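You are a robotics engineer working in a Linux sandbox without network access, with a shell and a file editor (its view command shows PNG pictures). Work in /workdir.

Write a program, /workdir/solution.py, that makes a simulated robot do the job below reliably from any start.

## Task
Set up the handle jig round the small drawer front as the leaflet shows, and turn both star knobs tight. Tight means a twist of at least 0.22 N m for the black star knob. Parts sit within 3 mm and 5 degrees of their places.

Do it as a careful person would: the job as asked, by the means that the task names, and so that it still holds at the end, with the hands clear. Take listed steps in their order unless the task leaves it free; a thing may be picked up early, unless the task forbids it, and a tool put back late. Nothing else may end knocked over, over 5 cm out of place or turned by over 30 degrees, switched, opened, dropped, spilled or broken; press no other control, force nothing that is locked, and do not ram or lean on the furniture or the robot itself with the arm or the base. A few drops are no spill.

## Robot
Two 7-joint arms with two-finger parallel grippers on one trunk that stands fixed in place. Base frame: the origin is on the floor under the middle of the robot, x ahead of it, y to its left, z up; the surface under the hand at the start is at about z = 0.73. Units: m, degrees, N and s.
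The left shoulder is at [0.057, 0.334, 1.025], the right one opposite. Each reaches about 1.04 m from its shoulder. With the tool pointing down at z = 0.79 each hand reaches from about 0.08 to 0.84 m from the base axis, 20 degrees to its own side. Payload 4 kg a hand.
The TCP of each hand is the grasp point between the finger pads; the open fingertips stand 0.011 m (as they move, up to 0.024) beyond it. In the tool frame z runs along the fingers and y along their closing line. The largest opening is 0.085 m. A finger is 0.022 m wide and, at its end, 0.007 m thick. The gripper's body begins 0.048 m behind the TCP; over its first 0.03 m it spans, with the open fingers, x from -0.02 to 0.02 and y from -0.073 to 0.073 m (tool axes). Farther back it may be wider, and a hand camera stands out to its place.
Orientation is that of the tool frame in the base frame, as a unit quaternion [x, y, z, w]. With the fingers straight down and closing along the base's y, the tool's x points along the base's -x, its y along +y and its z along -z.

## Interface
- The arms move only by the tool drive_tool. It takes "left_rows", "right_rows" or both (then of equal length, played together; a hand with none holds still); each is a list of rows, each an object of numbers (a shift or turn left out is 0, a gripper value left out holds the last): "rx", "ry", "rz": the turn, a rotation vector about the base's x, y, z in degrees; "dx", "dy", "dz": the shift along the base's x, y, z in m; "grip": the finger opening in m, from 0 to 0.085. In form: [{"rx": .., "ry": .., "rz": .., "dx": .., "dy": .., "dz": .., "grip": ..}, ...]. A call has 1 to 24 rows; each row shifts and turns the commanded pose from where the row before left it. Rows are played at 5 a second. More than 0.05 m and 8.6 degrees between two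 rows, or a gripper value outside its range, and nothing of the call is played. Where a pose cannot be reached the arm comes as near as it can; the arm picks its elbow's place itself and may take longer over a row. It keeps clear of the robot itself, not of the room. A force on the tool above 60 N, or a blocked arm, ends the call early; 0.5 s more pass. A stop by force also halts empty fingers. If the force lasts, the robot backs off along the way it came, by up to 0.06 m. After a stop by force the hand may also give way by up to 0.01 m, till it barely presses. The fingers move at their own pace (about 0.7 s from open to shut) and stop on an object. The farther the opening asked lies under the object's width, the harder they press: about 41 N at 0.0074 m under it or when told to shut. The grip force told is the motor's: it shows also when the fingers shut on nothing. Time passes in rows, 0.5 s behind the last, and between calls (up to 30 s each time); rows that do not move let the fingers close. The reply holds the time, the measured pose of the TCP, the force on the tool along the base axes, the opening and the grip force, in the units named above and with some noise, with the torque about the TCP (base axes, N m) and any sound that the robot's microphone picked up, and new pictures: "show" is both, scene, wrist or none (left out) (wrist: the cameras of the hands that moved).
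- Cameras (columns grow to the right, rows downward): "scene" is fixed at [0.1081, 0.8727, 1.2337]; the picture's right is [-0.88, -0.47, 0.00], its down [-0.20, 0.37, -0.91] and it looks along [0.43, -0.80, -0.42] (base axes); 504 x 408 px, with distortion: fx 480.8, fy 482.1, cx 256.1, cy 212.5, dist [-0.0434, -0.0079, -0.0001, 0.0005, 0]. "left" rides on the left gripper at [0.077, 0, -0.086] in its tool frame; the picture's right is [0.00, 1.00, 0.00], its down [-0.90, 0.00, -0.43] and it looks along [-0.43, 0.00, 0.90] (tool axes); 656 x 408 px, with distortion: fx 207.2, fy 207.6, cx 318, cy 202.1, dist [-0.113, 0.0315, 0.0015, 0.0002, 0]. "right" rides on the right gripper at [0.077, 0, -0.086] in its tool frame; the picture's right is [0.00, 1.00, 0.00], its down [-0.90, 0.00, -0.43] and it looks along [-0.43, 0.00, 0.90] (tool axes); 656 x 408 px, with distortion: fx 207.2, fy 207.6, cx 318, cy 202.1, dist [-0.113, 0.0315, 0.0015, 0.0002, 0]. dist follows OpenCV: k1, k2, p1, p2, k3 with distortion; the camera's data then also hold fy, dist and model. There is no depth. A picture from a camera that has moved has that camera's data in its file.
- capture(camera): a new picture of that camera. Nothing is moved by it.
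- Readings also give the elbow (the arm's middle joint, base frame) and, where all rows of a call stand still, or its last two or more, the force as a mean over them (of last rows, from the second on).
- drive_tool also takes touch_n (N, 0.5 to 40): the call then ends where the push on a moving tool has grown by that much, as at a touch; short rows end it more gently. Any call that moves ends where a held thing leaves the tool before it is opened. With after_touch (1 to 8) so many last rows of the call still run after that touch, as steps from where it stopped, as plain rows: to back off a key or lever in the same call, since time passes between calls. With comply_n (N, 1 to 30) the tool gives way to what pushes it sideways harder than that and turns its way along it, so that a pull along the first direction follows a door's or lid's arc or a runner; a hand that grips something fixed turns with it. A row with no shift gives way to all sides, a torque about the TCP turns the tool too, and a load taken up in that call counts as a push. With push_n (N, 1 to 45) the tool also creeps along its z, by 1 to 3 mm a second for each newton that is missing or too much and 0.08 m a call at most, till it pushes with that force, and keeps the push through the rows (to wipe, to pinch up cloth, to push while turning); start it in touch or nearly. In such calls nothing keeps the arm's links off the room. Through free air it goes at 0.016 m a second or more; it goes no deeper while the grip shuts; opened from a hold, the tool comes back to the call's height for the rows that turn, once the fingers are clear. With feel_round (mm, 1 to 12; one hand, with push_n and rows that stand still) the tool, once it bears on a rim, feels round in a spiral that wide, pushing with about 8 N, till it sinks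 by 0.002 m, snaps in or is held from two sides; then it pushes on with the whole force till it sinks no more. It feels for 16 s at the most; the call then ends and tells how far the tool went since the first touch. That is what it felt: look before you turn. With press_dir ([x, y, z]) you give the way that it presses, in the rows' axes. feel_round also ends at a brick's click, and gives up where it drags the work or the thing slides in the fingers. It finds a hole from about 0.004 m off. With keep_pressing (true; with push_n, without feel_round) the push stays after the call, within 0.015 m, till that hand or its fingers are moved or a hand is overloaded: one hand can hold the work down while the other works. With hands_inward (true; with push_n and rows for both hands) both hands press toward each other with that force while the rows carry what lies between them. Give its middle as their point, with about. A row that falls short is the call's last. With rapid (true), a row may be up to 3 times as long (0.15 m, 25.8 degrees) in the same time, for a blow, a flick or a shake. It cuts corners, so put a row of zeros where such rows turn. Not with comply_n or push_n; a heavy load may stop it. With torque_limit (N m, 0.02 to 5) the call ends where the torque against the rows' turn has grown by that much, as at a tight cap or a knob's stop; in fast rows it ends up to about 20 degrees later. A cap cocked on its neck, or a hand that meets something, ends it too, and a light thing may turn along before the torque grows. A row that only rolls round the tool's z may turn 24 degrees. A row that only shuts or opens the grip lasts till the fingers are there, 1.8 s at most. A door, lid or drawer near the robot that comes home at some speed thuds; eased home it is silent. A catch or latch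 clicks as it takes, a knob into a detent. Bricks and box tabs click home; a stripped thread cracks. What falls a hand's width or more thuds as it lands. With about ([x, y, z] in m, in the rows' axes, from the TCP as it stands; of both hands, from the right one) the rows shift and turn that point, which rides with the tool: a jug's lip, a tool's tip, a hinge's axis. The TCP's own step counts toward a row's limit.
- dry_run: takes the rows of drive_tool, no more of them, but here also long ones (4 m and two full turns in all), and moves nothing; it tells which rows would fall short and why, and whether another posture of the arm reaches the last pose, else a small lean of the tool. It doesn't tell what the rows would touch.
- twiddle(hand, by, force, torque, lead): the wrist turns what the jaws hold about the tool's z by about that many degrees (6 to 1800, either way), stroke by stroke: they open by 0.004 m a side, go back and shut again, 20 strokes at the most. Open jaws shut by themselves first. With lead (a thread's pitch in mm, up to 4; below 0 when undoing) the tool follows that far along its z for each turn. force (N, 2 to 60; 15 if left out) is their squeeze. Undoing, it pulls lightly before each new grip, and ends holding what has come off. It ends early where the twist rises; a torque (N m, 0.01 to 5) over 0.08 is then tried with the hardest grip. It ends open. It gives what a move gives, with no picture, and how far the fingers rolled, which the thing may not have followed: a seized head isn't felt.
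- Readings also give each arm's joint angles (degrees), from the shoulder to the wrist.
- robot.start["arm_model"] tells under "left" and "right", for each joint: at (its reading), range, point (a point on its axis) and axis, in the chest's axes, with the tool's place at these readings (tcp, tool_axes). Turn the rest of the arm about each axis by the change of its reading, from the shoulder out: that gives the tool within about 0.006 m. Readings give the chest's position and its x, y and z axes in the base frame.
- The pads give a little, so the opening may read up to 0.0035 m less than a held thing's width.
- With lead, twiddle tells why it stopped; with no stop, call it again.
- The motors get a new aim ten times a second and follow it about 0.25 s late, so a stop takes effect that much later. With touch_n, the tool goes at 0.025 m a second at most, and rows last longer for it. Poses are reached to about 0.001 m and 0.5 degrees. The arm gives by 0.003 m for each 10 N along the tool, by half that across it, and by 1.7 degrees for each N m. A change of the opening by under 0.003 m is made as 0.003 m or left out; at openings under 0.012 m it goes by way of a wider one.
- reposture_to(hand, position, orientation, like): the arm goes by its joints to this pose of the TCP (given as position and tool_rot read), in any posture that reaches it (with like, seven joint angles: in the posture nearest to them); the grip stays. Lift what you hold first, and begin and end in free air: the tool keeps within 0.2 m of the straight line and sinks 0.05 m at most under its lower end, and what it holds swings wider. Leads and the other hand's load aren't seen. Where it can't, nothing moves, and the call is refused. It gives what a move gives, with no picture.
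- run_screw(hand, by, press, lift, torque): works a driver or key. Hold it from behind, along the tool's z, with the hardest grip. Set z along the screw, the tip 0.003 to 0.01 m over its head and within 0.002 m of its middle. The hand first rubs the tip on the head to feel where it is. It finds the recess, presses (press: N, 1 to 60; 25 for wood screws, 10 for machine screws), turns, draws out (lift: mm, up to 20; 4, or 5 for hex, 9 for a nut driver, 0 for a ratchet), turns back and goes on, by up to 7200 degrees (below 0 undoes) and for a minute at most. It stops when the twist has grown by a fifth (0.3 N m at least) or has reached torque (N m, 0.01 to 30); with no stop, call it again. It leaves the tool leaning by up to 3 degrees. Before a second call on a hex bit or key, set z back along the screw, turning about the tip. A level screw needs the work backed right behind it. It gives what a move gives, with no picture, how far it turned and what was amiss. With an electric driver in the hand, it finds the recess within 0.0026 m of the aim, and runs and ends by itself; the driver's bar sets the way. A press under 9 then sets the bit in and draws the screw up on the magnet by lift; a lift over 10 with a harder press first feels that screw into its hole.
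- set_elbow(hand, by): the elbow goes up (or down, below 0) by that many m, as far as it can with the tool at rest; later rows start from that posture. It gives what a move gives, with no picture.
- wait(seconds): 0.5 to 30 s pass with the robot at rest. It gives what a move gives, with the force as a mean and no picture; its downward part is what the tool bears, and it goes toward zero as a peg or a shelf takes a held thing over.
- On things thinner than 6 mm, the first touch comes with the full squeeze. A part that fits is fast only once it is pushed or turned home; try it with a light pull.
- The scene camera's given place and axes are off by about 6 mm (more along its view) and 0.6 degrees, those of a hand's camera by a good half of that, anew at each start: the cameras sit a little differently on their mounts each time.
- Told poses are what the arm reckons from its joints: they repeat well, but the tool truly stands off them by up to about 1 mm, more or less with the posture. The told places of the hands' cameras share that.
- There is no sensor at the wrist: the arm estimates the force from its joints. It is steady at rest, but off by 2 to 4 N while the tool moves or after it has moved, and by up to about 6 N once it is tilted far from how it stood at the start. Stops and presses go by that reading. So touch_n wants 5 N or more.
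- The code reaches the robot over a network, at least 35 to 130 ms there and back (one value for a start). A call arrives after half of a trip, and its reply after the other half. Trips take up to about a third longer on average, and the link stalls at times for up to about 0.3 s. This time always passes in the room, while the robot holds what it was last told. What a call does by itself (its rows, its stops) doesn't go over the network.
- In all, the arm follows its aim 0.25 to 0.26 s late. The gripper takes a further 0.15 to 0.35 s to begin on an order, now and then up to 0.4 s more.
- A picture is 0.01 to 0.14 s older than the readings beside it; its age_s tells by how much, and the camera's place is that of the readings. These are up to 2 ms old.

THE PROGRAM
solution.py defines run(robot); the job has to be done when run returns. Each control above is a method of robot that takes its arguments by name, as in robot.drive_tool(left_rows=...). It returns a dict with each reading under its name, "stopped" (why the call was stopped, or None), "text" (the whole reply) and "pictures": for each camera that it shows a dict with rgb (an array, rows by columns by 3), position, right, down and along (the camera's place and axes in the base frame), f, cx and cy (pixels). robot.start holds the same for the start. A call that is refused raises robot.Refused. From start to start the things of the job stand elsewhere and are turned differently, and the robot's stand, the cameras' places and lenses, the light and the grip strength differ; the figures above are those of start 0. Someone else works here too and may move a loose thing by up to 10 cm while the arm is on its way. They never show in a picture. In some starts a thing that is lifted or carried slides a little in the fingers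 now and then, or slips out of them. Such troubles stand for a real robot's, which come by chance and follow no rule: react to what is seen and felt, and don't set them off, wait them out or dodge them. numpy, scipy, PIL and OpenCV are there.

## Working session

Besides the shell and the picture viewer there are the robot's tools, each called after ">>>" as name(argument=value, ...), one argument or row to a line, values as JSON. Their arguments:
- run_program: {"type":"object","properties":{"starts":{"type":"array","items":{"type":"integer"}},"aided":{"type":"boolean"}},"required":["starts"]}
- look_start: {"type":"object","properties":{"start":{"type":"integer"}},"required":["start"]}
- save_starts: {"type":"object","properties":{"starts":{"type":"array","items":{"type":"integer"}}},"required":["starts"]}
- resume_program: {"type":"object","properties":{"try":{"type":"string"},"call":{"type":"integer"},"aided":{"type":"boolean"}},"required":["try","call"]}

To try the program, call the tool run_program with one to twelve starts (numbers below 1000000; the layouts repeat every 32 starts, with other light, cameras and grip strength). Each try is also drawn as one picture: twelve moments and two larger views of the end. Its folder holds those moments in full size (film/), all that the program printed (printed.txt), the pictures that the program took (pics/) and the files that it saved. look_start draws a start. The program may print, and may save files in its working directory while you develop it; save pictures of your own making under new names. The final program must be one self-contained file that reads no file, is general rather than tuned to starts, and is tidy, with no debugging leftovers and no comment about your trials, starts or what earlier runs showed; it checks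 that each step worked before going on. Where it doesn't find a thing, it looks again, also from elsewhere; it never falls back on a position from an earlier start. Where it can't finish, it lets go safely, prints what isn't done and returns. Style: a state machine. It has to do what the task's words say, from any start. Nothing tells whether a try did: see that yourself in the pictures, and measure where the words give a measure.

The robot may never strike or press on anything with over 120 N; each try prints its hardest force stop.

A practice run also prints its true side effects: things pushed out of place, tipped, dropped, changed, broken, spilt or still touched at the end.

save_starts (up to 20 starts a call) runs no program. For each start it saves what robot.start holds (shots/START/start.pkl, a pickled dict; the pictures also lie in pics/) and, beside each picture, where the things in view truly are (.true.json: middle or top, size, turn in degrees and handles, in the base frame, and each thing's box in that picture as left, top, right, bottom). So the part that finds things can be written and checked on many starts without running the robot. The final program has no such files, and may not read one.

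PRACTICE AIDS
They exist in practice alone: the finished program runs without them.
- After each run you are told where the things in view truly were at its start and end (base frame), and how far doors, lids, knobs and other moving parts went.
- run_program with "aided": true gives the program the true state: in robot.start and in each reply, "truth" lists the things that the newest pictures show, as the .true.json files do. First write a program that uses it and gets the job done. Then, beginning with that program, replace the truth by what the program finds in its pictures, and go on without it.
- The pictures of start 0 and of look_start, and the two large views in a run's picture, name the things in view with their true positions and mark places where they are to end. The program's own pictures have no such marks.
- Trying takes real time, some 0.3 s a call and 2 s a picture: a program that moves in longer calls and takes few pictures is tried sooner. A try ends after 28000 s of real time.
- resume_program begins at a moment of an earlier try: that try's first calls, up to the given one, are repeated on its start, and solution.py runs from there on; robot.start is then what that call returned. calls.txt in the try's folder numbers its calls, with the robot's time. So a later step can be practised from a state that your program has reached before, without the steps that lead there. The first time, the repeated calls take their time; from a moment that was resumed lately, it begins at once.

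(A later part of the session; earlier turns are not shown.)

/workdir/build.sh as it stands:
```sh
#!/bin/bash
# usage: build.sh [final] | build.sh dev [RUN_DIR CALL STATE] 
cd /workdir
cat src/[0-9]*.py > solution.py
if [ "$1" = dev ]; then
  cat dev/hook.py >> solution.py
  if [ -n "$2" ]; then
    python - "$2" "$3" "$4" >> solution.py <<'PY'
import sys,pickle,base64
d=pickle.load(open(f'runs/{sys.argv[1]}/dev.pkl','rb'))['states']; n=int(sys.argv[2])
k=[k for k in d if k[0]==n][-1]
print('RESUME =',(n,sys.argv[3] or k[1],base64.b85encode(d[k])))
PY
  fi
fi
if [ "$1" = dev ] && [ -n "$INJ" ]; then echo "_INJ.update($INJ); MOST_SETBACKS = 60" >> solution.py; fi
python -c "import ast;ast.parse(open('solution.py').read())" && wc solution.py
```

```bash
cd /workdir; cat src/10_geometry.py src/20_view.py src/30_fit.py
```

```text
"""Sets up the handle jig round the small drawer front, step by step as the leaflet shows, and tightens its knobs.

Things are found by fitting their known shapes to the pictures of the two hand cameras. Each part is then picked
up, measured in the fingers, lowered into its place by touch, and looked at again before the next one is taken.
The state machine that does so is the class Job, at the end of this file.
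"""
from dataclasses import dataclass, replace
from functools import cache, cached_property
from itertools import chain, islice, product

import cv2
import numpy as np
from scipy.spatial.transform import Rotation

MM = 0.001
UP = np.array([0.0, 0.0, 1.0])
FINGERS_DOWN = np.diag([-1.0, 1.0, -1.0])


# ------------------------------------------------------------------------------------------------------------- geometry

def unit(v):
    return v / (np.linalg.norm(v, axis=-1, keepdims=True) + 1e-12)


def pose(position=(0, 0, 0), rotation=np.eye(3)):
    T = np.eye(4)
    T[:3, :3], T[:3, 3] = rotation, position
    return T


def euler(yaw=0.0, pitch=0.0, roll=0.0):
    return Rotation.from_euler('ZYX', [yaw, pitch, roll], degrees=True).as_matrix()


def spin(rotation_vector):
    return cv2.Rodrigues(np.asarray(rotation_vector, float))[0]


def shifted(T, shift):
    return pose(T[:3, 3] + shift, T[:3, :3])


def apply(T, points):
    return np.asarray(points) @ T[:3, :3].T + T[:3, 3]


def carried(poses, points):
    """The points as each of many poses carries them: [pose, point, axis]."""
    return np.einsum('nij,pj->npi', poses[:, :3, :3], points, optimize=True) + poses[:, None, :3, 3]


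def inverse(T):
    return pose(-T[:3, :3].T @ T[:3, 3], T[:3, :3].T)


def between(T, other, share):
    turn = Rotation.from_matrix(other[:3, :3] @ T[:3, :3].T).as_rotvec()
    return pose(T[:3, 3] + share * (other - T)[:3, 3], spin(share * turn) @ T[:3, :3])


def angle_between(a, b):
    return np.degrees(np.arccos(np.clip(np.sum(unit(a) * unit(b), axis=-1), -1, 1)))


def turn_between(T, other):
    return np.degrees(Rotation.from_matrix(T[:3, :3].T @ other[:3, :3]).magnitude())


def tool_pose(position, yaw, pitch=0.0, roll=0.0):
    """Fingers down at zero angles; a positive pitch raises the hand's camera."""
    return pose(position, euler(yaw, pitch, roll) @ FINGERS_DOWN)


def tool_angles(T):
    """How a tool is leant from straight down (a rotation vector's x and y) and its yaw before that, in degrees."""
    lean = unit(np.cross(-UP, T[:3, 2])) * angle_between(-UP, T[:3, 2])
    level = spin(np.radians(-lean)) @ T[:3, :3] @ FINGERS_DOWN
    return np.r_[lean[:2], np.degrees(np.arctan2(level[1, 0], level[0, 0]))]


# ------------------------------------------------------------------------------------------------------------- pictures

def tip_reach(gap):
    """How far the fingertips stand beyond the TCP at an opening."""
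    return np.interp(gap, [0.02, 0.03, 0.04, 0.056, 0.066, 0.085], [0.0241, 0.0235, 0.0221, 0.0196, 0.0173, 0.0107])


def finger_sections(gap):
    """One finger from its tip back to the palm, as sections: half width, inner y, outer y, z (tool axes)."""
    inner, tip = gap / 2, tip_reach(gap)
    return np.array([[0.011, inner, inner + 0.008, tip], [0.011, inner, inner + 0.011, tip - 0.006],
                     [0.011, inner, inner + 0.015, tip - 0.036], [0.0195, inner, inner + 0.016, tip - 0.039],
                     [0.0195, inner, inner + 0.032, tip - 0.046], [0.02, 0.0, max(inner + 0.032, 0.062), -0.064],
                     [0.038, 0.0, 0.055 + 0.2 * gap, -0.075]])


def ramp(value, zero, one):
    return np.clip((value - zero) / (one - zero), 0, 1)


def table_colour(rgb):
    """The usual colour of the green table top in a picture."""
    pixels = rgb[:rgb.shape[0] // 2].reshape(-1, 3).astype(float)
    red, green, blue = pixels.T
    greenish = (green > 1.12 * red) & (green > 0.95 * blue) & (green > 30)
    return np.median(pixels[greenish], axis=0) if greenish.sum() > 3000 else np.full(3, np.nan)


def materials(rgb, table):
    """How much each pixel looks like each material (0..255), judged by its colour beside that of the table."""
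    tint = np.log((cv2.GaussianBlur(rgb.astype(np.float32), (0, 0), 0.7) + 3) / (table + 3).astype(np.float32))
    light = tint[..., 1]
    red, blue = tint[..., 0] - light, tint[..., 2] - light

    def near(first, last, spread):
        (r0, b0), (r1, b1) = first, last
        share = np.clip(((red - r0) * (r1 - r0) + (blue - b0) * (b1 - b0)) / ((r1 - r0) ** 2 + (b1 - b0) ** 2), 0, 1)
        return ramp(np.hypot(red - r0 - share * (r1 - r0), blue - b0 - share * (b1 - b0)), 1.5 * spread, 0.5 * spread)

    scores = {
        'table': ramp(red - 0.25 * np.minimum(-blue, 0.2), 0.13, 0.07) * ramp(blue, -0.3, -0.2) * ramp(blue, 0.17, 0.11)
        * ramp(light, -1.5, -1.1),
        'shadow': ramp(light, -0.9, -1.2) * ramp(red, 0.3, 0.2),
        'brass': ramp(-blue - 0.8 * np.maximum(red - 0.45, 0), 0.38, 0.58) * ramp(light, -1.2, -0.8),
        'silver': np.maximum(near((0.17, 0.13), (0.23, 0.19), 0.085) * ramp(light, -0.55, -0.25),
                             ramp(rgb.min(axis=2), 225.0, 240.0)),
        'black': near((0.16, 0.13), (0.25, 0.22), 0.12) * ramp(light, -0.15, -0.45),
        'brown': near((0.38, 0.1), (0.72, -0.25), 0.13) * ramp(light, 0.45, 0.2),
        'wood': near((0.3, 0.0), (0.52, -0.26), 0.12) * ramp(light, -0.3, 0.1),
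        'red': ramp(red + 1.5 * np.clip(blue, -0.4, 0.15), 0.6, 0.85)}
    scores['beech'] = scores['wood'] * ramp(red - 0.5 * blue, 0.33, 0.45)
    scores['tipped knob'] = np.minimum(scores['black'] + scores['brass'] + scores['silver'], 1)
    return {name: (255 * score).astype(np.uint8) for name, score in scores.items()}


class View:
    """One picture of a hand's camera, with the corrections known for that camera."""

    def __init__(self, picture, hand, tool, gap):
        self.rgb = np.ascontiguousarray(picture['rgb'], np.uint8)
        self.hand, self.told_tool, self.gap = hand, tool, gap
        self.told = pose(picture['position'], np.array([picture['right'], picture['down'], picture['along']]).T)
        self.focal = np.array([picture['f'], picture.get('fy', picture['f'])])
        self.centre = np.array([picture['cx'], picture['cy']])
        self.dist = np.array(picture.get('dist', np.zeros(5)), float)
        self.mask_mount = self.mask = None

    @property
    def tool(self):
        return shifted(self.told_tool, self.hand.offset)

    @property
    def camera(self):
        return shifted(self.told, self.hand.offset) @ self.hand.mount

    @cached_property
    def material(self):
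        return materials(self.rgb, self.hand.table_colour)

    def colour_of(self, kind, T):
        """How much each pixel looks like a thing in a pose.

        Edge on, the guide bar shows only bare wood. Tipped over, a knob shows its brass boss and its glossy rim.
        """
        if kind is BAR and abs(unit(self.camera[:3, 3] - T[:3, 3]) @ T[:3, 2]) < 0.15:
            return self.material['wood']
        return self.material['tipped knob' if kind is KNOB and T[2, 2] < 0.9 else kind.material]

    @property
    def clear(self):
        """255 where the picture shows the room, 0 where it shows the hand itself or is too near its rim."""
        if self.mask_mount is not self.hand.mount:
            covered = np.zeros(self.rgb.shape[:2], np.uint8)
            sections = finger_sections(self.gap)
            for side in (-1, 1):
                rims = [[(x, side * y, z) for x in (-half, half) for y in (inner, outer)]
                        for half, inner, outer, z in sections]
                for near, far in zip(rims, rims[1:]):
                    fill_hull(covered, self.project(apply(self.tool, near + far)))
            covered = cv2.dilate(covered, np.ones((3, 3)), iterations=1 if self.hand.calibrated else 14)
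            covered[:3], covered[-45:], covered[:, :3], covered[:, -3:] = 1, 1, 1, 1
            self.mask_mount, self.mask = self.hand.mount, np.where(covered, 0, 255).astype(np.uint8)
        return self.mask

    def pixels(self, local):
        """Pixel places of points in the camera's frame; far outside the picture for points it cannot see."""
        depth = np.maximum(local[..., 2], 1e-4)
        x, y = local[..., 0] / depth, local[..., 1] / depth
        k1, k2, p1, p2, k3 = self.dist.tolist()
        r2 = np.minimum(x * x + y * y, 9.0)
        radial = 1 + r2 * (k1 + r2 * (k2 + r2 * k3))
        u = x * radial + 2 * p1 * x * y + p2 * (r2 + 2 * x * x)
        v = y * radial + p1 * (r2 + 2 * y * y) + 2 * p2 * x * y
        return np.stack([u * float(self.focal[0]) + float(self.centre[0]),
                         v * float(self.focal[1]) + float(self.centre[1])], axis=-1)

    def project(self, points):
        return self.pixels(apply(inverse(self.camera), points))

    def sees(self, points):
        return sample(self.clear, self.project(np.reshape(points, (1, -1, 3))))[0] > 250


def sample(image, pixels):
    """An image's values at a 2-d array of pixel places; zero outside it."""
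    return cv2.remap(image, np.clip(pixels, -9, 9999).astype(np.float32), None, cv2.INTER_LINEAR)


def fill_hull(image, points, value=1):
    hull = cv2.convexHull(np.round(np.clip(points, -2000, 3000) * 8).astype(np.int32))
    cv2.fillConvexPoly(image, hull, value, shift=3)


# ------------------------------------------------------------------------------------------- fitting things to pictures

CONTRAST = np.array([[2.0, 0.0, 0.33], [-2.0, -1.5, 0.34], [0.0, 1.5, 0.33]], np.float32)


def hidden(eye, points, bodies):
    """Which points lie behind one of these bodies."""
    behind = np.zeros(len(points), bool)
    way = points - eye
    for body in bodies:
        share = np.clip(way @ (body.position - eye) / np.sum(way * way, axis=1), 0, 1)
        if np.any(np.linalg.norm(eye + share[:, None] * way - body.position, axis=1) < body.kind.radius):
            back = inverse(body.T)
            for prism in body.kind.prisms:
                behind |= prism.crossing(apply(back, eye), apply(back, points)) < 0.995
    return behind


def visible_edges(kind, T, view, others):
    """Edge points of a thing that a picture should show: points, outward directions, which are outline, which holes."""
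    eye = apply(inverse(T), view.camera[:3, 3])
    point, tangent, first, second, hole = np.split(kind.edges, [3, 6, 9, 12], axis=1)
    hole, sight = hole[:, 0] > 0, unit(eye - point)
    facing_first, facing_second = np.sum(sight * first, axis=1), np.sum(sight * second, axis=1)
    rim, shows_first, shows_second = tangent[:, 2] == 0, facing_first > 0, facing_second > 0
    outline = ~hole & (shows_first != shows_second)
    crease = ~hole & rim & (facing_first > 0.15) & (facing_second > 0.15) & (kind.material not in ('black', 'silver'))
    if kind.material == 'silver':
        # Bright steel mirrors the table in its sides: only the faces that look upward stand out.
        shows_first, shows_second = shows_first & (first @ T[2, :3] > 0.2), shows_second & (second @ T[2, :3] > 0.2)
        outline = ~hole & (shows_first != shows_second) & (rim | outline)
    chosen = np.flatnonzero(outline | crease | (hole & shows_first & (facing_first > 0.45)))
    seen, outline = np.ones(len(chosen), bool), outline[chosen]
    for number, prism in enumerate(kind.prisms if len(kind.prisms) > 1 else ()):
        share = np.where(kind.edge_owner[chosen] == number, np.inf, prism.crossing(eye, point[chosen]))
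        seen &= share > 0.999
        outline &= np.isinf(share)
    world = apply(T, point[chosen])
    if len(chosen):
        seen &= view.sees(world) & ~hidden(view.camera[:3, 3], world, others)
    chosen = chosen[seen]
    outward = unit(np.cross(sight[chosen], tangent[chosen]))
    away = np.where(shows_first[chosen, None], second[chosen], first[chosen])
    outward *= np.sign(np.sum(outward * away, axis=1))[:, None]
    return world[seen], tangent[chosen] @ T[:3, :3].T, outward @ T[:3, :3].T, outline[seen], hole[chosen]


class Trace:
    """The edges of a thing as found in one picture, searched for within some pixels of where they should be."""

    def __init__(self, kind, T, view, reach, others=()):
        self.view = view
        self.points, tangent, outward, self.outline, hole = visible_edges(kind, T, view, others)
        count, self.worth = len(self.points), np.where(self.outline, 1.0, 0.6)
        self.weight, self.miss, self.slope = np.zeros(count), np.zeros(count), np.zeros((count, 3))
        if count == 0:
            return
        pixel = view.project(self.points)
        motion = (view.project(self.points[:, None] + 1e-5 * np.eye(3)) - pixel[:, None]) / 1e-5
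        normal = unit(np.einsum('ni,nij->nj', tangent, motion))[:, ::-1] * [1, -1]
        normal *= np.sign(np.einsum('ni,nij,nj->n', outward, motion, normal))[:, None]
        self.slope = np.einsum('nij,nj->ni', motion, normal)
        offsets = np.arange(-reach - 3, reach + 3.1, 0.5)
        line = pixel[:, None] + offsets[:, None] * normal[:, None]
        beside = 0.7 * normal[:, None, ::-1] * [1, -1]
        colour = sum(sample(view.rgb, line + n * beside).astype(np.float32) for n in (-1, 0, 1)) / 3
        step = (colour[:, 4:] + colour[:, 3:-1] - colour[:, 1:-3] - colour[:, :-4]) / 2
        steepness = np.linalg.norm(step @ CONTRAST, axis=2)
        steepness = np.where(hole[:, None], np.maximum(-step.mean(axis=2), 0), steepness)
        contrast = (steepness / (colour[:, 2:-2].mean(axis=2) + 25))[:, 4:-4]
        own = sample(view.colour_of(kind, T), line) / 255.0
        inside, outside = (own[:, :-12] + own[:, 2:-10]) / 2, (own[:, 10:-2] + own[:, 12:]) / 2
        quality = ramp(contrast, 0.015, 0.16) ** 0.7 * (0.25 + 0.75 * inside)
        quality *= np.where(self.outline[:, None], 1 - 0.6 * outside, 1) * (sample(view.clear, line)[:, 6:-6] > 250)
        before, here, after = steepness[:, 3:-5], steepness[:, 4:-4], steepness[:, 5:-3]
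        quality *= (here >= before) & (here > after)
        merit = quality * (1 + contrast) * np.exp(-0.5 * (offsets[6:-6] / (0.8 * reach)) ** 2)
        best = np.arange(count), merit.argmax(axis=1)
        bend = np.minimum(before[best] - 2 * here[best] + after[best], -1e-6)
        self.miss = offsets[6:-6][best[1]] + 0.25 * np.clip((before[best] - after[best]) / bend, -1, 1)
        self.weight = quality[best] * self.worth

    def jacobian(self, T):
        """How the misses answer to a shift of the thing and a turn about its middle."""
        return np.c_[self.slope, np.cross(self.points - T[:3, 3], self.slope)]


def robust(weight, miss, reach):
    return weight / (1 + (miss / (0.25 * reach)) ** 2) / (0.3 * reach) ** 2


def fit(kind, T, views, slack, others=(), reaches=(6, 4, 3, 2, 2), axes=np.eye(3)):
    """The pose near T that suits the pictures best. slack: how far it may be off (mm and degrees, along axes)."""
    frame = np.kron(np.eye(2), axes)
    stiffness = frame @ np.diag((np.asarray(slack) * np.repeat([MM, np.pi / 180], 3)) ** -2.0) @ frame.T
    moved = np.zeros(6)
    for reach in reaches:
        traces = [Trace(kind, T, view, reach, others) for view in views]
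        jacobian = np.vstack([trace.jacobian(T) for trace in traces])
        miss, weight = (np.concatenate([getattr(trace, name) for trace in traces]) for name in ('miss', 'weight'))
        step = np.zeros(6)
        for _ in range(4):
            weighted = jacobian.T * robust(weight, miss - jacobian @ step, reach)
            step = np.linalg.solve(weighted @ jacobian + stiffness, weighted @ miss - stiffness @ moved)
        moved += step
        T = pose(T[:3, 3] + step[:3], spin(step[3:]) @ T[:3, :3])
    return T


def edge_match(kind, T, views, others=()):
    """The share of a thing's edges that the pictures bear out."""
    traces = [Trace(kind, T, view, 2, others) for view in views]
    found = sum(np.sum(np.minimum(2 * trace.weight, trace.worth) * np.exp(-0.5 * (trace.miss / 0.8) ** 2))
                for trace in traces)
    return found / (sum(trace.worth.sum() for trace in traces) + 10)


def area_match(kind, T, views, others=()):
    """How well a thing's own colour fills its shape in the pictures, and keeps out of the rim round it (-1..1)."""
    inside, outside = [], []
    for view in views:
        shapes = [apply(T, prism.corners) for prism in kind.prisms]
        if kind.material == 'silver':
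            shapes = [corners[np.argsort(corners[:, 2])[len(corners) // 2:]] for corners in shapes]
        shapes = [view.project(corners) for corners in shapes]
        low = np.clip(np.vstack(shapes).min(axis=0) - 5, 0, view.rgb.shape[1::-1]).astype(int)
        high = np.clip(np.vstack(shapes).max(axis=0) + 6, 0, view.rgb.shape[1::-1]).astype(int)
        if np.any(high <= low):
            continue
        window = slice(low[1], high[1]), slice(low[0], high[0])
        own, clear = view.colour_of(kind, T)[window], view.clear[window]
        covered = np.zeros_like(clear)
        for shape in shapes:
            fill_hull(covered, shape - low)
        inside.append(own[(covered > 0) & (clear > 0)])
        outside.append(own[(cv2.dilate(covered, np.ones((7, 7))) > covered) & (clear > 0)])
    inside, outside = (np.concatenate([*values, np.zeros(5)]).mean() / 255 for values in (inside, outside))
    return inside - outside


def calibrate(hand, base, views, others=()):
    """Fits the base's pose and how a hand's camera sits on its mount. Returns the pose as that hand sees it."""
    stiffness = np.diag(np.r_[0.02, 0.02, 0.0005, 0.001, 0.001, 0.1, np.full(3, 0.005), np.full(3, 0.01)] ** -2.0)
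    moved = np.zeros(12)
    for reach in (10, 8, 6, 4, 3, 2, 2, 2):
        traces = [Trace(BASE, base, view, reach, others) for view in views]
        step = np.zeros(12)
        wobbles = [np.zeros(3) for _ in traces]
        for _ in range(4):
            matrix, vector, parts = stiffness.copy(), -stiffness @ moved, []
            for trace, wobble in zip(traces, wobbles):
                camera = trace.view.camera
                turned = np.c_[trace.slope, np.cross(trace.points - camera[:3, 3], trace.slope)]
                jacobian = np.c_[trace.jacobian(base), -turned @ np.kron(np.eye(2), camera[:3, :3])]
                weight = robust(trace.weight, trace.miss - jacobian @ step - trace.slope @ wobble, reach)
                # The arm stands a little off its told pose, differently in each posture.
                pull = trace.slope.T * weight
                absorb = np.linalg.solve(pull @ trace.slope + np.eye(3) / 0.0003 ** 2, pull)
                weighted = jacobian.T * weight - jacobian.T * weight @ trace.slope @ absorb
                matrix, vector = matrix + weighted @ jacobian, vector + weighted @ trace.miss
                parts.append((absorb, trace.miss, jacobian))
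            step = np.linalg.solve(matrix, vector)
            wobbles = [absorb @ (miss - jacobian @ step) for absorb, miss, jacobian in parts]
        moved += step
        base = pose(base[:3, 3] + step[:3], spin(step[3:6]) @ base[:3, :3])
        hand.mount = hand.mount @ pose(step[6:9], spin(step[9:]))
    hand.calibrated = True
    return base
```

```bash
cd /workdir; cat src/40_find.py
```

```text
# ------------------------------------------------------------------------------------------------------- finding things

TABLE_Z, TALL = 0.730, 1.5
CELL = 0.002
MAP_ORIGIN, MAP_SHAPE = np.array([0.16, -0.68]), (440, 680)
ROBOT_SIDE = 56
SURE, LIKELY = 0.6, 0.42


def lay_out(views, pictures, z):
    """Lays a grey picture of each view on the map at a height: their mean (0..1); near, steep views count most."""
    total, weights = np.zeros((2, *MAP_SHAPE), np.float32)
    for view, picture in zip(views, pictures):
        eye = view.camera[:3, 3]
        corners = eye[:2] + np.array([[-1.5], [1.5]]) * (eye[2] - z)
        low, high = np.clip((corners - MAP_ORIGIN) // (4 * CELL), 0, np.array(MAP_SHAPE) // 4).astype(int)
        lines = [MAP_ORIGIN[n] + CELL * (4 * np.arange(low[n], high[n]) + 1.5) for n in (0, 1)]
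        x, y = np.meshgrid(*lines, indexing='ij')
        points = np.dstack([x, y, np.full_like(x, z)])
        distance = np.linalg.norm(points - eye, axis=-1)
        pixels, weight = (cv2.resize(coarse.astype(np.float32), None, fx=4, fy=4) for coarse in
                          (view.project(points), ramp((eye[2] - z) / distance, 0.55, 1) / distance ** 2))
        window = slice(4 * low[0], 4 * high[0]), slice(4 * low[1], 4 * high[1])
        weights[window] += weight * sample(view.clear, pixels)
        total[window] += weight * sample(np.minimum(picture, view.clear), pixels)
    return total / (weights + 300)


def footprint(kind, T, origin=MAP_ORIGIN, shape=MAP_SHAPE):
    covered = np.zeros(shape, np.uint8)
    for prism in kind.prisms:
        fill_hull(covered, ((apply(T, prism.corners)[:, :2] - origin) / CELL)[:, ::-1])
    return covered


def grown(mask, cells):
    return cv2.dilate(mask, cv2.getStructuringElement(cv2.MORPH_ELLIPSE, (2 * cells + 1,) * 2))


def resting(kind, place, heading, rest, support):
    T = pose(rotation=kind.attitude(rest, heading))
    return shifted(T, np.r_[place[:2], support - kind.bottom(T)])


def levelled(kind, T):
    """A pose turned into one in which the thing lies still by itself, if it is near enough to one."""
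    for rest in (*kind.rests, *(180 - rest for rest in kind.rests if kind.flips)):
        upward = euler(0, rest)[2] * (np.sign(T[2, 0]) * -1 if rest % 180 and kind.fold in (2, 4) else 1)
        if rest % 180 and kind.fold in (0, 5):
            upward = np.r_[unit(T[2, :2]) * np.sin(np.radians(rest)), np.cos(np.radians(rest))]
        if angle_between(T[:3, :3] @ upward, UP) < (2 if kind.long else 5):
            return pose(T[:3, 3], spin(np.cross(T[:3, :3] @ upward, UP)) @ T[:3, :3])
    return T


def settled(kind, T):
    """A pose made level, and put down on the table or its perch, where it is near enough to that to be so."""
    T = levelled(kind, T)
    height = kind.bottom(T) - TABLE_Z
    support = min((0, kind.perch * (T[2, 2] > 0.999)), key=lambda support: abs(height - support))
    return shifted(T, (support - height) * UP) if height < 0 or abs(height - support) < 0.0028 else T


def sightings(kind, rest, support, views, taken):
    """Where the map of a thing's colour best shows its shape, if it rests in that way at that height: rough bodies."""
    level = support + 1.6 * resting(kind, (0, 0), 0, rest, 0)[2, 3]
    plan = lay_out(views, [view.material[kind.material] for view in views], level) * (taken == 0)
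    half = int(kind.radius / CELL) + 5
    span = 180 if rest else 360 / max(kind.fold, 2) if kind.fold else 1
    best, best_heading = np.zeros((2, *MAP_SHAPE), np.float32)
    headings = int(np.ceil(span / np.clip(np.degrees(0.006 / kind.radius), 3, 20)))
    for heading in np.linspace(0, span, headings, endpoint=False):
        turned = pose(rotation=kind.attitude(rest, heading))
        inner = footprint(kind, turned, -half * CELL, (2 * half + 1,) * 2).astype(np.float32)
        ring = grown(inner, 4) - grown(inner, 1)
        answer = cv2.filter2D(plan, -1, inner / inner.sum() - 0.8 * ring / ring.sum(), borderType=cv2.BORDER_CONSTANT)
        best_heading[answer > best] = heading
        best = np.maximum(best, answer)
    while best.max() > 0.12:
        cell = np.unravel_index(best.argmax(), MAP_SHAPE)
        T = resting(kind, MAP_ORIGIN + CELL * np.array(cell), best_heading[cell], rest, support)
        yield Body(kind, T, best[cell])
        best[grown(footprint(kind, T), 3) > 0] = 0


def best_views(views, point, count):
    seeing = [view for view in views if view.sees(point)[0]]
    return sorted(seeing, key=lambda view: np.linalg.norm(view.camera[:3, 3] - point))[:count]


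def likeness(kind, T, views, others):
    return 0.7 * edge_match(kind, T, views, others) + 0.3 * area_match(kind, T, views, others)


def merit(kind, T, views, others):
    """How well a pose suits the pictures, less a share if it sinks into the table or other things, or floats."""
    height, points = kind.bottom(T) - TABLE_Z, apply(T, kind.points)
    near = [body for body in others if body.near(T[:3, 3], kind.radius + 0.01)]
    gaps = [body.distance(points).min() for body in near]
    sunk = -min([height] + [gap for gap, body in zip(gaps, near) if kind.long or body.kind is not RACK])
    floats = min([height, abs(height - kind.perch)] + gaps)
    return likeness(kind, T, views, others) - 0.3 * ramp(sunk, 0.002, 0.008) - 0.3 * ramp(floats, 0.003, 0.009)


def identify(kind, rough, views, others):
    """Fits a thing near a rough pose, trying it either way up or either way round. Returns the best as a body."""
    views, best = best_views(views, rough[:3, 3], 6), Body(kind, rough)
    guesses = [rough]
    if rough[2, 2] < 0.9:
        turns = [0] if kind.long and kind.flips else [0, 180] if kind.long else range(0, 360, 30)
        shifts = product([0], (0, -0.012, 0.012), (0, -0.008, 0.008)) if kind.long else [(0, 0, 0)]
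        guesses = [pose(apply(rough, shift), euler(turn) @ rough[:3, :3]) for shift in shifts for turn in turns]
    elif 180 in kind.rests:
        guesses.append(rough @ pose(rotation=euler(0, 180)))
    for guess in guesses if views else ():
        T = fit(kind, guess, views, [8, 8, 1.5, 1, 1, 15], others)
        score = merit(kind, T, views, others) if kind.depth else likeness(kind, T, views, others)
        if score > best.score:
            best = Body(kind, settled(kind, T), score)
    return best


def tumbles(kind, rough):
    """Poses at the place of a rough one that are tilted in every way."""
    most = 180 if 180 in kind.rests else 90
    if kind.long:
        turns = [euler(roll=end) @ euler(0, side) for end in range(-18, 19, 9) for side in np.arange(-most, most, 22.5)]
    else:
        turns = [euler(bearing, tilt) @ euler(turn) for tilt in range(0, most + 1, 30)
                 for bearing in np.linspace(0, 360, max(1, round(12 * np.sin(np.radians(tilt)))), endpoint=False)
                 for turn in np.arange(0, 360 / kind.fold if kind.fold else 1, 36)]
    return [rough @ pose(rotation=turn) for turn in turns]


def identify_tumbled(kind, rough, views, others):
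    """Fits a thing near a rough pose, however it may lean. Returns the best as a body."""
    views, poses = best_views(views, rough[:3, 3], 6), tumbles(kind, rough)
    if len(views) < 2:
        return Body(kind, rough)
    for seen_in, reaches, keep in ((views[:3], (10 if kind.long else 7, 5, 3), 6), (views, (5, 4, 3, 2, 2), 1)):
        poses = [fit(kind, T, seen_in, [6, 6, 6, 12, 12, 12], others, reaches) for T in poses]
        poses = sorted(poses, key=lambda T: -merit(kind, T, seen_in, others))[:keep]
    leans = levelled(kind, poses[0]) is poses[0]
    return Body(kind, settled(kind, poses[0]), merit(kind, poses[0], views, others) - 0.06 * leans)


def overlap(body, other):
    """Whether the core of one body lies inside another."""
    core = np.outer([-0.3, 0, 0.3], [0, body.kind.size[1], 0]) + 0.1 * body.kind.size[2] * UP
    core = apply(inverse(other.T) @ body.T, core)
    return any(prism.distance(core).min() < 0 for prism in other.kind.prisms)


def best_of(candidates, count, known, least_score):
    """Up to so many of the candidates that show best and do not lie in each other or in known bodies."""
    found = []
    for body in sorted(candidates, key=lambda body: -body.score):
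        if body.score > least_score and len(found) < count and not any(overlap(body, other) for other in known + found):
            found.append(body)
    return found


def in_sight(views, point, ground):
    """The views in which nothing tall stands before a point."""
    def blocked(eye):
        line = np.linspace(point, eye, 40)[4:]
        low = line[line[:, 2] < TABLE_Z + 0.15]
        cells = np.clip((low[:, :2] - MAP_ORIGIN) / CELL, 0, np.array(MAP_SHAPE) - 1).astype(int)
        return np.sum(ground[cells[:, 0], cells[:, 1]] == TALL) > 1
    return [view for view in views if not blocked(view.camera[:3, 3])]


class Search:
    """The search for things of one kind besides those that are known. ground: the map of what else stands about."""

    def __init__(self, kind, views, known, ground):
        self.kind, self.views, self.known, self.ground = kind, views, known, ground
        self.taken = np.zeros(MAP_SHAPE, np.uint8)
        self.taken[:ROBOT_SIDE - 5] = 1
        for body in known:
            if body.kind.material == kind.material or (body.kind is RACK and kind.material == 'beech'):
                self.taken |= grown(footprint(body.kind, body.T), 1)

    def stands_free(self, body):
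        inner = footprint(body.kind, body.T)
        around = self.ground[grown(inner, 7) > grown(inner, 3)]
        return np.mean(around < TABLE_Z + MM) > 0.45 and np.mean(self.ground[inner > 0] == TALL) < 0.4

    def spots(self, rest, support, count):
        found = islice(sightings(self.kind, rest, TABLE_Z + support, self.views, self.taken), 30)
        return list(islice(filter(self.stands_free, found), count))

    def examine(self, method, T):
        return method(self.kind, T, in_sight(self.views, T[:3, 3], self.ground), self.known)

    def resting(self, count):
        """Candidates that lie level, on the table or on other things; the search ends once enough are sure."""
        kind, candidates = self.kind, []
        levels = [{kind.perch, 0}] + [{height * MM} for height in (24, 12, 42, 55) if kind.depth]
        for supports, rest in product(levels, [rest for rest in kind.rests if rest != 180]):
            if len(best_of(candidates, count, self.known, SURE)) < count:
                candidates += [self.examine(identify, rough.T)
                               for support in supports for rough in self.spots(rest, support, count + 3)]
        return candidates

    def tumbled(self, count):
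        """Candidates that may lean on other things in any way."""
        roughs = [rough for support in np.arange(0, 0.066, 0.008) for rough in self.spots(0, support, count + 2)]
        places = []
        for rough in sorted(roughs, key=lambda rough: -rough.score):
            if all(np.linalg.norm((rough.T - T)[:2, 3]) > 0.015 or abs((rough.T - T)[2, 3]) > 0.012 for T in places):
                places.append(rough.T)
        found = [self.examine(identify_tumbled, T) for T in places[:count + 3]]
        return [body for body in found if body.score > LIKELY and self.stands_free(body)]


def find_base(views):
    """The base, as well as it can be told before the cameras are calibrated; None if it is not seen."""
    spots = islice(sightings(BASE, 0, TABLE_Z, views, np.zeros(MAP_SHAPE)), 1)
    guesses = [rough.T @ pose(rotation=euler(turn)) for rough in spots for turn in (0, 180)]
    near = best_views(views, guesses[0][:3, 3], 8) if guesses else []
    scores = [np.mean([likeness(BASE, fit(BASE, T, [view], [8, 8, 3, 1, 1, 3], reaches=(10, 6, 4, 2)), [view], ())
                       for view in near]) for T in guesses if near]
    return Body(BASE, guesses[int(np.argmax(scores))], max(scores)) if scores and max(scores) > 0.5 else None


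def fit_held(kind, T, view, slack):
    """The pose of a part between the fingers, and how well it shows. slack: mm across and along the fingers."""
    play, turn = (2, 8) if kind is KNOB else (0.7, 1)
    T = fit(kind, T, [view], [slack[0], play, slack[1], 0.3, 0.3, turn], axes=view.tool[:3, :3])
    return T, likeness(kind, T, [view], ())


def explained(view, bodies):
    """255 where a picture shows the table, deep shadow or one of these bodies."""
    known = np.zeros(view.rgb.shape[:2], np.uint8)
    for body in bodies:
        for prism in body.kind.prisms:
            corners = apply(inverse(view.camera) @ body.T, prism.corners)
            if corners[:, 2].min() > 0.01:
                fill_hull(known, view.pixels(corners), 255)
    return np.maximum(np.maximum(grown(known, 3), view.material['table']), view.material['shadow'])


def ground_map(views, bodies):
    """How high the things other than these bodies may stand on the table: the lowest level seen to be empty."""
    empty = [explained(view, bodies) for view in views]
    height = np.full(MAP_SHAPE, TALL, np.float32)
    for z in TABLE_Z + np.array([100, 80, 66, 54, 44, 36, 28, 20, 12]) * MM:
        height[lay_out(views, empty, z) > 0.1] = z
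    height[lay_out(views, empty, TABLE_Z + 0.004) > 0.35] = TABLE_Z
    height = cv2.morphologyEx(height, cv2.MORPH_OPEN, np.ones((3, 3)))
    unseen = cv2.morphologyEx((height == TALL).astype(np.uint8), cv2.MORPH_CLOSE, np.ones((13, 13)))
    # Only what is broad, as a wall or the leaflet, is taken to be tall.
    height[unseen > 0] = TABLE_Z + 0.12
    height[cv2.morphologyEx(unseen, cv2.MORPH_OPEN, np.ones((35, 35))) > 0] = TALL
    height[:ROBOT_SIDE] = TABLE_Z
    return height
```

```bash
cd /workdir; cat src/60_plan.py; ./build.sh; grep -n "truth\|open(\|pickle\|DEV\|_INJ" solution.py; python -m pyflakes solution.py 2>&1 | head
```

```text
# --------------------------------------------------------------------------------------------- planning grasps and ways

LOOK_HEIGHT = 0.045
STAND_OFF = pose([0, 0, -0.07])
FIRST_TURN = [pose(rotation=euler(-angle)) for angle in range(0, 101, 20)]


@cache
def hand_points(*gaps):
    """Points over the hand's skin, in the tool frame, with the fingers at each of these openings."""
    points = []
    for gap in gaps:
        sections = finger_sections(gap)
        slices = np.vstack([np.linspace(*pair, 3, endpoint=False) for pair in zip(sections, sections[1:])])
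        for half, inner, outer, z in slices:
            across = (inner, (inner + outer) / 2, outer) if z > sections[1, 3] else (outer - 0.007, outer)
            points += product(np.linspace(-half, half, 5), across + tuple(-y for y in across), [z])
    points += [(*rim, z) for z in (-0.07, -0.1, -0.14) for rim in circle(0.043, corners=20)]
    points += [(*rim, z) for z in (-0.17, -0.24, -0.32) for rim in circle(0.052, corners=16)]
    points += [(*rim, z) for z in (-0.072, -0.095, -0.12) for rim in circle(0.024, 0.085, corners=10)]
    points += product((0.05, 0.085), (-0.045, 0, 0.045), (-0.14, -0.18))
    return np.array(points)


def distance_from_hand(poses, points, gap):
    """How near to a hand points come that ride with each of these poses in its tool frame."""
    x, y, z = np.moveaxis(carried(poses, points), -1, 0)
    sections = finger_sections(gap)
    half, inner, outer = (np.interp(-z, -sections[:, 3], sections[:, n]) for n in range(3))
    gripper = np.max([np.abs(x) - half, inner - np.abs(y), np.abs(y) - outer, z - sections[0, 3]], axis=0)
    camera = np.maximum(np.hypot(x - 0.075, y) - 0.045, z + 0.07)
    return np.minimum(gripper, camera).min(axis=1)


class Grip:
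    """Two opposite sides of a thing for the fingers to close on, with the tool poses (in its frame) that do so.

    holds: for each, the way the fingers point, where the middle of their tips is, and what it costs.
    """

    def __init__(self, across, width, holds):
        self.across, self.width = across, width
        self.poses = np.array([pose(tips - tip_reach(width) * along, np.c_[np.cross(closing, along), closing, along])
                               for closing in (across, -across) for along, tips, _ in holds])
        self.costs = np.tile([cost for _, _, cost in holds], 2)


@cache
def main_grip(kind):
    """The grip on a thing's top, by which it can be put into the jig."""
    offsets = (0, -15, 15, -30, 30) if kind.long else (0, -3.5, 3.5, -7, 7)
    holds = []
    for lean, offset, back in product(np.arange(-180, 180, 7.5), offsets, (0, 0.16, 0.32, 0.48)):
        if min(abs(lean), 180 - abs(lean)) <= (22.5 if kind is WASHER else 45 if kind.long else 90):
            along = spin(np.radians(lean) * kind.across) @ -UP
            tips = (kind.size[2] - kind.depth) / 2 * UP + (0.5 - back) * kind.depth * along
            aside = np.cross(kind.across, -UP if kind.long else along)
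            shallow = 2 * back + 7 * back ** 2 + 2 * ramp((1 - back) * kind.depth, 0.0042, 0.0025)
            holds.append((along, tips + offset * MM * aside, shallow + abs(offset) / max(offsets) * 0.8))
    return Grip(kind.across, kind.width, holds)


@cache
def spare_grip(kind):
    """A grip that leaves a thing's top free for the other hand: across a long thing's thickness, or on a shank."""
    if kind.long:
        (_, _, low), (side, _, high) = kind.prisms[0].corners.min(axis=0), kind.prisms[0].corners.max(axis=0)
        return Grip(UP, high - low, [(way * np.eye(3)[0], np.array([way * (0.012 - side), y, (low + high) / 2]), 0)
                                     for way, y in product((-1, 1), (-0.025, 0.025))])
    if len(kind.prisms) == 1:
        return main_grip(kind)
    _, radius, shoulder = kind.prisms[1].corners.max(axis=0)
    holds = []
    for way, slant in product((-1, 1), np.arange(0, 91, 15)):
        along, _, edge = (euler(90 - 90 * way) @ euler(0, -slant)).T
        corner = np.array([way * np.interp(slant, [0, 45, 90], [0.004, 0, -0.011]), 0, shoulder - 0.002])
        holds.append((along, corner - 0.011 * edge, 0))
    return Grip(kind.across, 2 * radius, holds)


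def lean_of(poses):
    return angle_between(poses[..., :3, 2], -UP)


@dataclass
class Hold:
    """One way to take a part: the tool's pose in the part's frame and in the room, and the fingers' openings."""
    hand: Hand
    body: Body
    grasp: np.ndarray
    pick: np.ndarray
    width: float
    opening: float
    cost: float
    rough: bool = False


@dataclass
class Plan:
    """One carry, to a slot, to the table, or to a meeting with the other hand, which then carries on."""
    hold: Hold
    goal: np.ndarray
    cost: float
    slot: Slot = None
    drop: float = 0.0
    then: 'Plan' = None
    misses: int = 0


def backed(tool, distance):
    """A tool pose drawn back from a part: as nearly straight up as the plane of the pads allows."""
    return shifted(tool, distance * unit(UP - tool[2, 1] * tool[:3, 1]))


def effort(ease):
    return np.where(ease > 0.05, 1.5 * ramp(ease, 0.8, 0) ** 2, np.inf)


def strain(hand, poses):
    """What it costs a hand to work at these poses and a little above them; inf where it cannot."""
    raised = poses.copy()
    raised[:, 2, 3] += 0.06
    lean = lean_of(poses)
    cost = effort(np.minimum(hand.ease(poses), hand.ease(raised))) + (lean / 30) ** 2
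    for balked in hand.balked:
        cost += 2 * ((np.linalg.norm(poses[:, :3, 3] - balked[:3, 3], axis=1) < 0.03)
                     & (np.abs(poses[:, :3, 1] @ balked[:3, 1]) > 0.9))
    return np.where(lean < 66, cost, np.inf)


def crowding(intrusion):
    """What it costs to come so near to other things; inf where the hand would touch them."""
    return np.array([0, 0.25, 0.9, 3.0, np.inf])[np.sum(intrusion > -0.0008, axis=1)]


def wrist_turn(hand, poses, others):
    return 0.002 * np.abs(hand.roll(poses) - hand.roll(others))


def holds_on(hand, body, grip, relief):
    """The ways in which a hand can take a part where it lies, the cheapest first, and each grasp only once."""
    kind = body.kind
    twins = kind.twins(body.T)
    slopes = np.abs(twins[:, 2, :3] @ grip.across)
    twins = twins[(slopes < (0.72 if kind.long else 0.45)) & ((twins[:, 2, 2] > -0.5) | (not kind.flips))]
    if kind.fold == 0 and abs(body.T[2, 2]) < 0.97:
        twins = twins[np.abs(twins[:, 2, 1]) < 0.05]
    # A long part swings into line between the pads, so the hand may roll a little to reach it.
    rolls = np.array([0, -4, 4, -8, 8] if kind.long else [0])
    tips = pose(tip_reach(grip.width) * UP)
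    rolled = np.array([tips @ pose(rotation=euler(roll=roll)) @ inverse(tips) for roll in rolls])
    twin, grasp, roll = np.indices((len(twins), len(grip.poses), len(rolls))).reshape(3, -1)
    picks = twins[twin] @ grip.poses[grasp] @ rolled[roll]
    costs = grip.costs[grasp] + 0.4 * np.abs(rolls[roll]) + strain(hand, picks) + wrist_turn(hand, picks, hand.tool)
    order, holds = np.argsort(costs)[:np.isfinite(costs).sum()], {}
    openings = grip.width + np.array([0.016, 0.010, 0.006])
    for batch in np.split(order, range(500, len(order), 500)) if len(order) else ():
        extra = np.array([crowding(relief.intrusion(picks[batch], hand_points(grip.width, opening))) + penalty
                          for opening, penalty in zip(openings, (0, 0.3, 1.0))])
        for n, opening, cost in zip(batch, openings[extra.argmin(axis=0)], costs[batch] + extra.min(axis=0)):
            if cost < (holds[grasp[n]].cost if grasp[n] in holds else np.inf):
                holds[grasp[n]] = Hold(hand, body, grip.poses[grasp[n]], picks[n], grip.width, opening, cost)
        if len(holds) > 150:
            break
    return sorted(holds.values(), key=lambda hold: hold.cost)


def rough_holds(hand, body, relief):
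    """Holds across the outline that a part shows from above, however it lies: good enough to move it elsewhere."""
    holds = []
    for bearing in [np.degrees(np.arctan2(-body.T[0, 1], body.T[1, 1]))] if body.kind.long else range(0, 180, 15):
        frame = pose(rotation=euler(bearing))
        corners = apply(inverse(frame) @ body.T, body.kind.corners)
        width, length, height = np.ptp(corners, axis=0) / MM
        shape = Prism(rectangle(width, length), -height / 2, height / 2)
        box = Body(Kind('box', None, [shape], fold=1, depth=min(height - 1, 14)),
                   frame @ pose((corners.min(axis=0) + corners.max(axis=0)) / 2))
        holds += holds_on(hand, box, main_grip(box.kind), relief)[:1]
    return [replace(hold, body=body, grasp=inverse(body.T) @ hold.pick, rough=True) for hold in holds]


def plan_carry(holds, goals, relief):
    """The cheapest carry with one of these holds of one hand to one of the goals, which are (pose, slot); or None."""
    if not holds or not goals:
        return None
    hand, kind, width, best = holds[0].hand, holds[0].body.kind, holds[0].width, None
    hold, goal = np.indices((len(holds), len(goals))).reshape(2, -1)
    picks, grasps, costs = (np.array([getattr(each, name) for each in holds])[hold]
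                            for name in ('pick', 'grasp', 'cost'))
    targets = np.array([T for T, _ in goals])[goal]
    places = targets @ grasps
    distances = np.linalg.norm((places - picks)[:, :2, 3], axis=1)
    costs = costs + strain(hand, places) + wrist_turn(hand, places, picks) + 0.5 * distances
    if kind is KNOB and goals[0][1]:
        screwed = targets @ FIRST_TURN[-1] @ grasps
        costs += np.where(wrist_turn(hand, places, screwed) < 0.36, strain(hand, screwed), np.inf)
    for batch in np.split(np.argsort(costs), range(200, len(costs), 200)):
        if costs[batch[0]] >= cost_of(best):
            break
        intrusion = relief.intrusion(places[batch], hand_points(width, width + 0.007))
        drops = np.maximum(intrusion[:, 0] + 0.001, 0)
        totals = costs[batch] + 0.3 * crowding(intrusion - drops[:, None]) + 150 * drops
        totals[drops > (kind.drop if goals[0][1] else 0.003)] = np.inf
        if totals.min() < cost_of(best):
            n = totals.argmin()
            place, slot = goals[goal[batch[n]]]
            best = Plan(holds[hold[batch[n]]], place, totals[n], slot, drops[n])
    return best


def cost_of(plan):
    return plan.cost if plan else np.inf


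@cache
def meeting_poses():
    """Tool poses in the air in front of the robot, turned every way that points down or level."""
    turns = [euler(bearing, lean) @ euler(yaw) @ FINGERS_DOWN
             for bearing, lean, yaw in product(range(0, 360, 30), range(15, 106, 15), range(0, 360, 30))]
    return np.array([pose(place, turn) for place in product((0.42, 0.5), (0.0, 0.07, 0.14), (0.86,)) for turn in turns])


def plan_meeting(hold, taker, take, gap, relief):
    """Where a held part suits the other hand best, whose tool is to be at take in its frame: that pose and its cost."""
    giving = meeting_poses().copy()
    sides = [(hold.hand, np.eye(4), hold.width), (taker, inverse(hold.grasp) @ take, gap)]
    costs = sum(effort(np.minimum(hand.ease(giving @ tool), hand.ease(giving @ tool @ STAND_OFF)) - 0.3)
                + (lean_of(giving @ tool) / 90) ** 2
                + 20 * np.maximum(0.13 - hand.elbow_room(giving @ tool @ STAND_OFF), 0)
                for hand, tool, _ in sides)
    order = np.argsort(costs)[:40]
    giving, costs = giving[order], costs[order]
    rise = np.max([relief.intrusion(giving @ tool @ back, hand_points(opening))[:, 3] + 0.02
                   for _, tool, opening in sides for back in (np.eye(4), STAND_OFF)], axis=0).clip(0)
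    costs = np.where(rise < 0.1, costs + 10 * rise, np.inf)
    for n in np.argsort(costs)[:np.isfinite(costs).sum()]:
        meeting = shifted(giving[n], rise[n] * UP)
        ways = [(hand, np.array(hand.line(hand.home, meeting @ tool @ STAND_OFF, 0.03))) for hand, tool, _ in sides]
        if all(hand.ease(way).min() > 0.15 and relief.intrusion(way, hand_points(gap)).max() < -0.008
               for hand, way in ways):
            return meeting @ inverse(hold.grasp), costs[n]
    return np.eye(4), np.inf


def plan_handover(holds, taker, goals, relief):
    """The cheapest way to turn a part over by passing it to the other hand, which takes it to a goal; or None."""
    best = None
    for hold in holds[:6]:
        grip = main_grip(hold.body.kind)
        straight, gap = np.flatnonzero(lean_of(grip.poses) < 1), grip.width + 0.014
        twins = hold.body.kind.twins(np.eye(4))[::1 if hold.body.kind.fold else 6]
        twin, grasp = (index.ravel() for index in np.meshgrid(np.arange(len(twins)), straight))
        takes = twins[twin] @ grip.poses[grasp]
        beside = inverse(hold.grasp) @ takes
        room = np.minimum(distance_from_hand(beside, hand_points(grip.width, gap), hold.width),
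                          distance_from_hand(np.linalg.inv(beside), hand_points(hold.width), gap))
        costs = np.where(room > 0.004, grip.costs[grasp] + ramp(room, 0.007, 0.004), np.inf)
        for n in np.argsort(costs)[:min(np.isfinite(costs).sum(), 6)]:
            meeting, cost = plan_meeting(hold, taker, takes[n], gap, relief)
            taking = Hold(taker, hold.body, grip.poses[grasp[n]], meeting @ takes[n], grip.width, gap,
                          hold.cost + costs[n] + cost)
            then = plan_carry([taking], goals, relief)
            if cost_of(then) < cost_of(best):
                best = Plan(hold, meeting, then.cost, then=then)
    return best


def nudges_of(hand, body, relief):
    """Ways to squeeze a leaning long part upright, or to draw any part toward more room with the shut fingertips."""
    if body.kind.long and 0.4 < abs(body.T[2, 2]) < 0.9:
        yield from (Plan(hold, body.T, hold.cost - 2) for hold in rough_holds(hand, body, relief))
    points = apply(body.T, body.kind.points)
    for bearing, yaw in product(range(0, 360, 30), (0, 180)):
        pick = tool_pose(np.r_[body.position[:2], points[:, 2].max() + tip_reach(0)], bearing + yaw)
        stroke = np.array([pose(length * euler(bearing)[:, 0]) for length in (0, 0.01, 0.02, 0.035)])
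        cost = (strain(hand, stroke @ pick) + crowding(relief.intrusion(stroke @ pick, hand_points(0)))).max()
        cost += 30 * relief.intrusion(stroke, points + 0.002 * UP).clip(0).sum()
        if np.isfinite(cost):
            yield Plan(Hold(hand, body, inverse(body.T) @ pick, pick, 0, 0, cost), stroke[-1] @ body.T, cost)


def slot_goals(bench, kind):
    return [(T, slot) for slot in bench.open_slots() if slot.kind is kind
            for T in kind.twins(bench.base.T @ slot.local) if T[2, 2] > 0]


def nearest_rest(body):
    """The way of lying still that is nearest to how a part is turned now."""
    tilt = 0 if body.upright else angle_between(body.T[:3, 2], UP)
    return body.kind.attitude(min(body.kind.rests, key=lambda rest: abs(rest - tilt)))


def table_goals(kind, attitude, relief):
    """Free places on the table for a part in that attitude, at any heading."""
    turned = [pose(rotation=euler(heading) @ attitude) for heading in range(0, 360, 20)]
    return [(shifted(T, np.r_[spot, TABLE_Z - kind.bottom(T)]), None)
            for spot in relief.free_spots(kind.radius, 5) for T in turned]


def detours(hand, first, last):
    """Stops between two poses: none, back from the table's far side, or over a place where the wrist turns freely."""
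    hub = np.array([0.44, 0.2 * hand.side, max(first[2, 3], last[2, 3])])
    slants = (0, 0.5, -0.5, 1.2, -1.2) if max(first[0, 3], last[0, 3]) > 0.7 else ()
    backs = [[first, last]] + [[shifted(T, min(0.68 - T[0, 3], 0) * np.array([1, slant, 0])) for T in (first, last)]
                               for slant in slants]
    hubs = [pose(hub, first[:3, :3]), tool_pose(hub, 180), pose(hub, last[:3, :3])]
    return [[leave, *middle, enter] for middle in ([], hubs[::2], hubs) for leave, enter in backs]


def plan_route(hand, end, relief, points):
    """Tool poses that lead to a pose: up, across as low as is safe, and down. None if no way is clear."""
    start = hand.aim
    heights = np.r_[0, np.arange(0.78, 1.0, 0.01)]
    ends = [[shifted(T, max(height - T[2, 3], 0) * UP) for T in (start, end)] for height in heights]
    ends = [pair for pair, below in zip(ends, [None] + ends) if below is None or not np.allclose(pair, below)]
    routes = [[[first, *middle, last] for middle in detours(hand, first, last)] for first, last in ends]
    for stops in chain(*zip(*routes)):
        way = np.array(stops[:1] + hand.lines(stops, 0.012))
        ease = hand.ease(way)
        if ease.min() > min(0.02, ease[0] - 0.01):
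            intrusion = relief.intrusion(way, points)
            at_an_end = np.minimum(*(np.linalg.norm((way - T)[:, :2, 3], axis=1) for T in (start, end))) < 0.02
            if np.where(at_an_end & (intrusion[:, 2] > 0.1), intrusion[:, 0], intrusion[:, 2]).max() < -0.006:
                return [*stops, end]
    return None
 1930 12060 98643 solution.py
python3.13: No module named pyflakes
```

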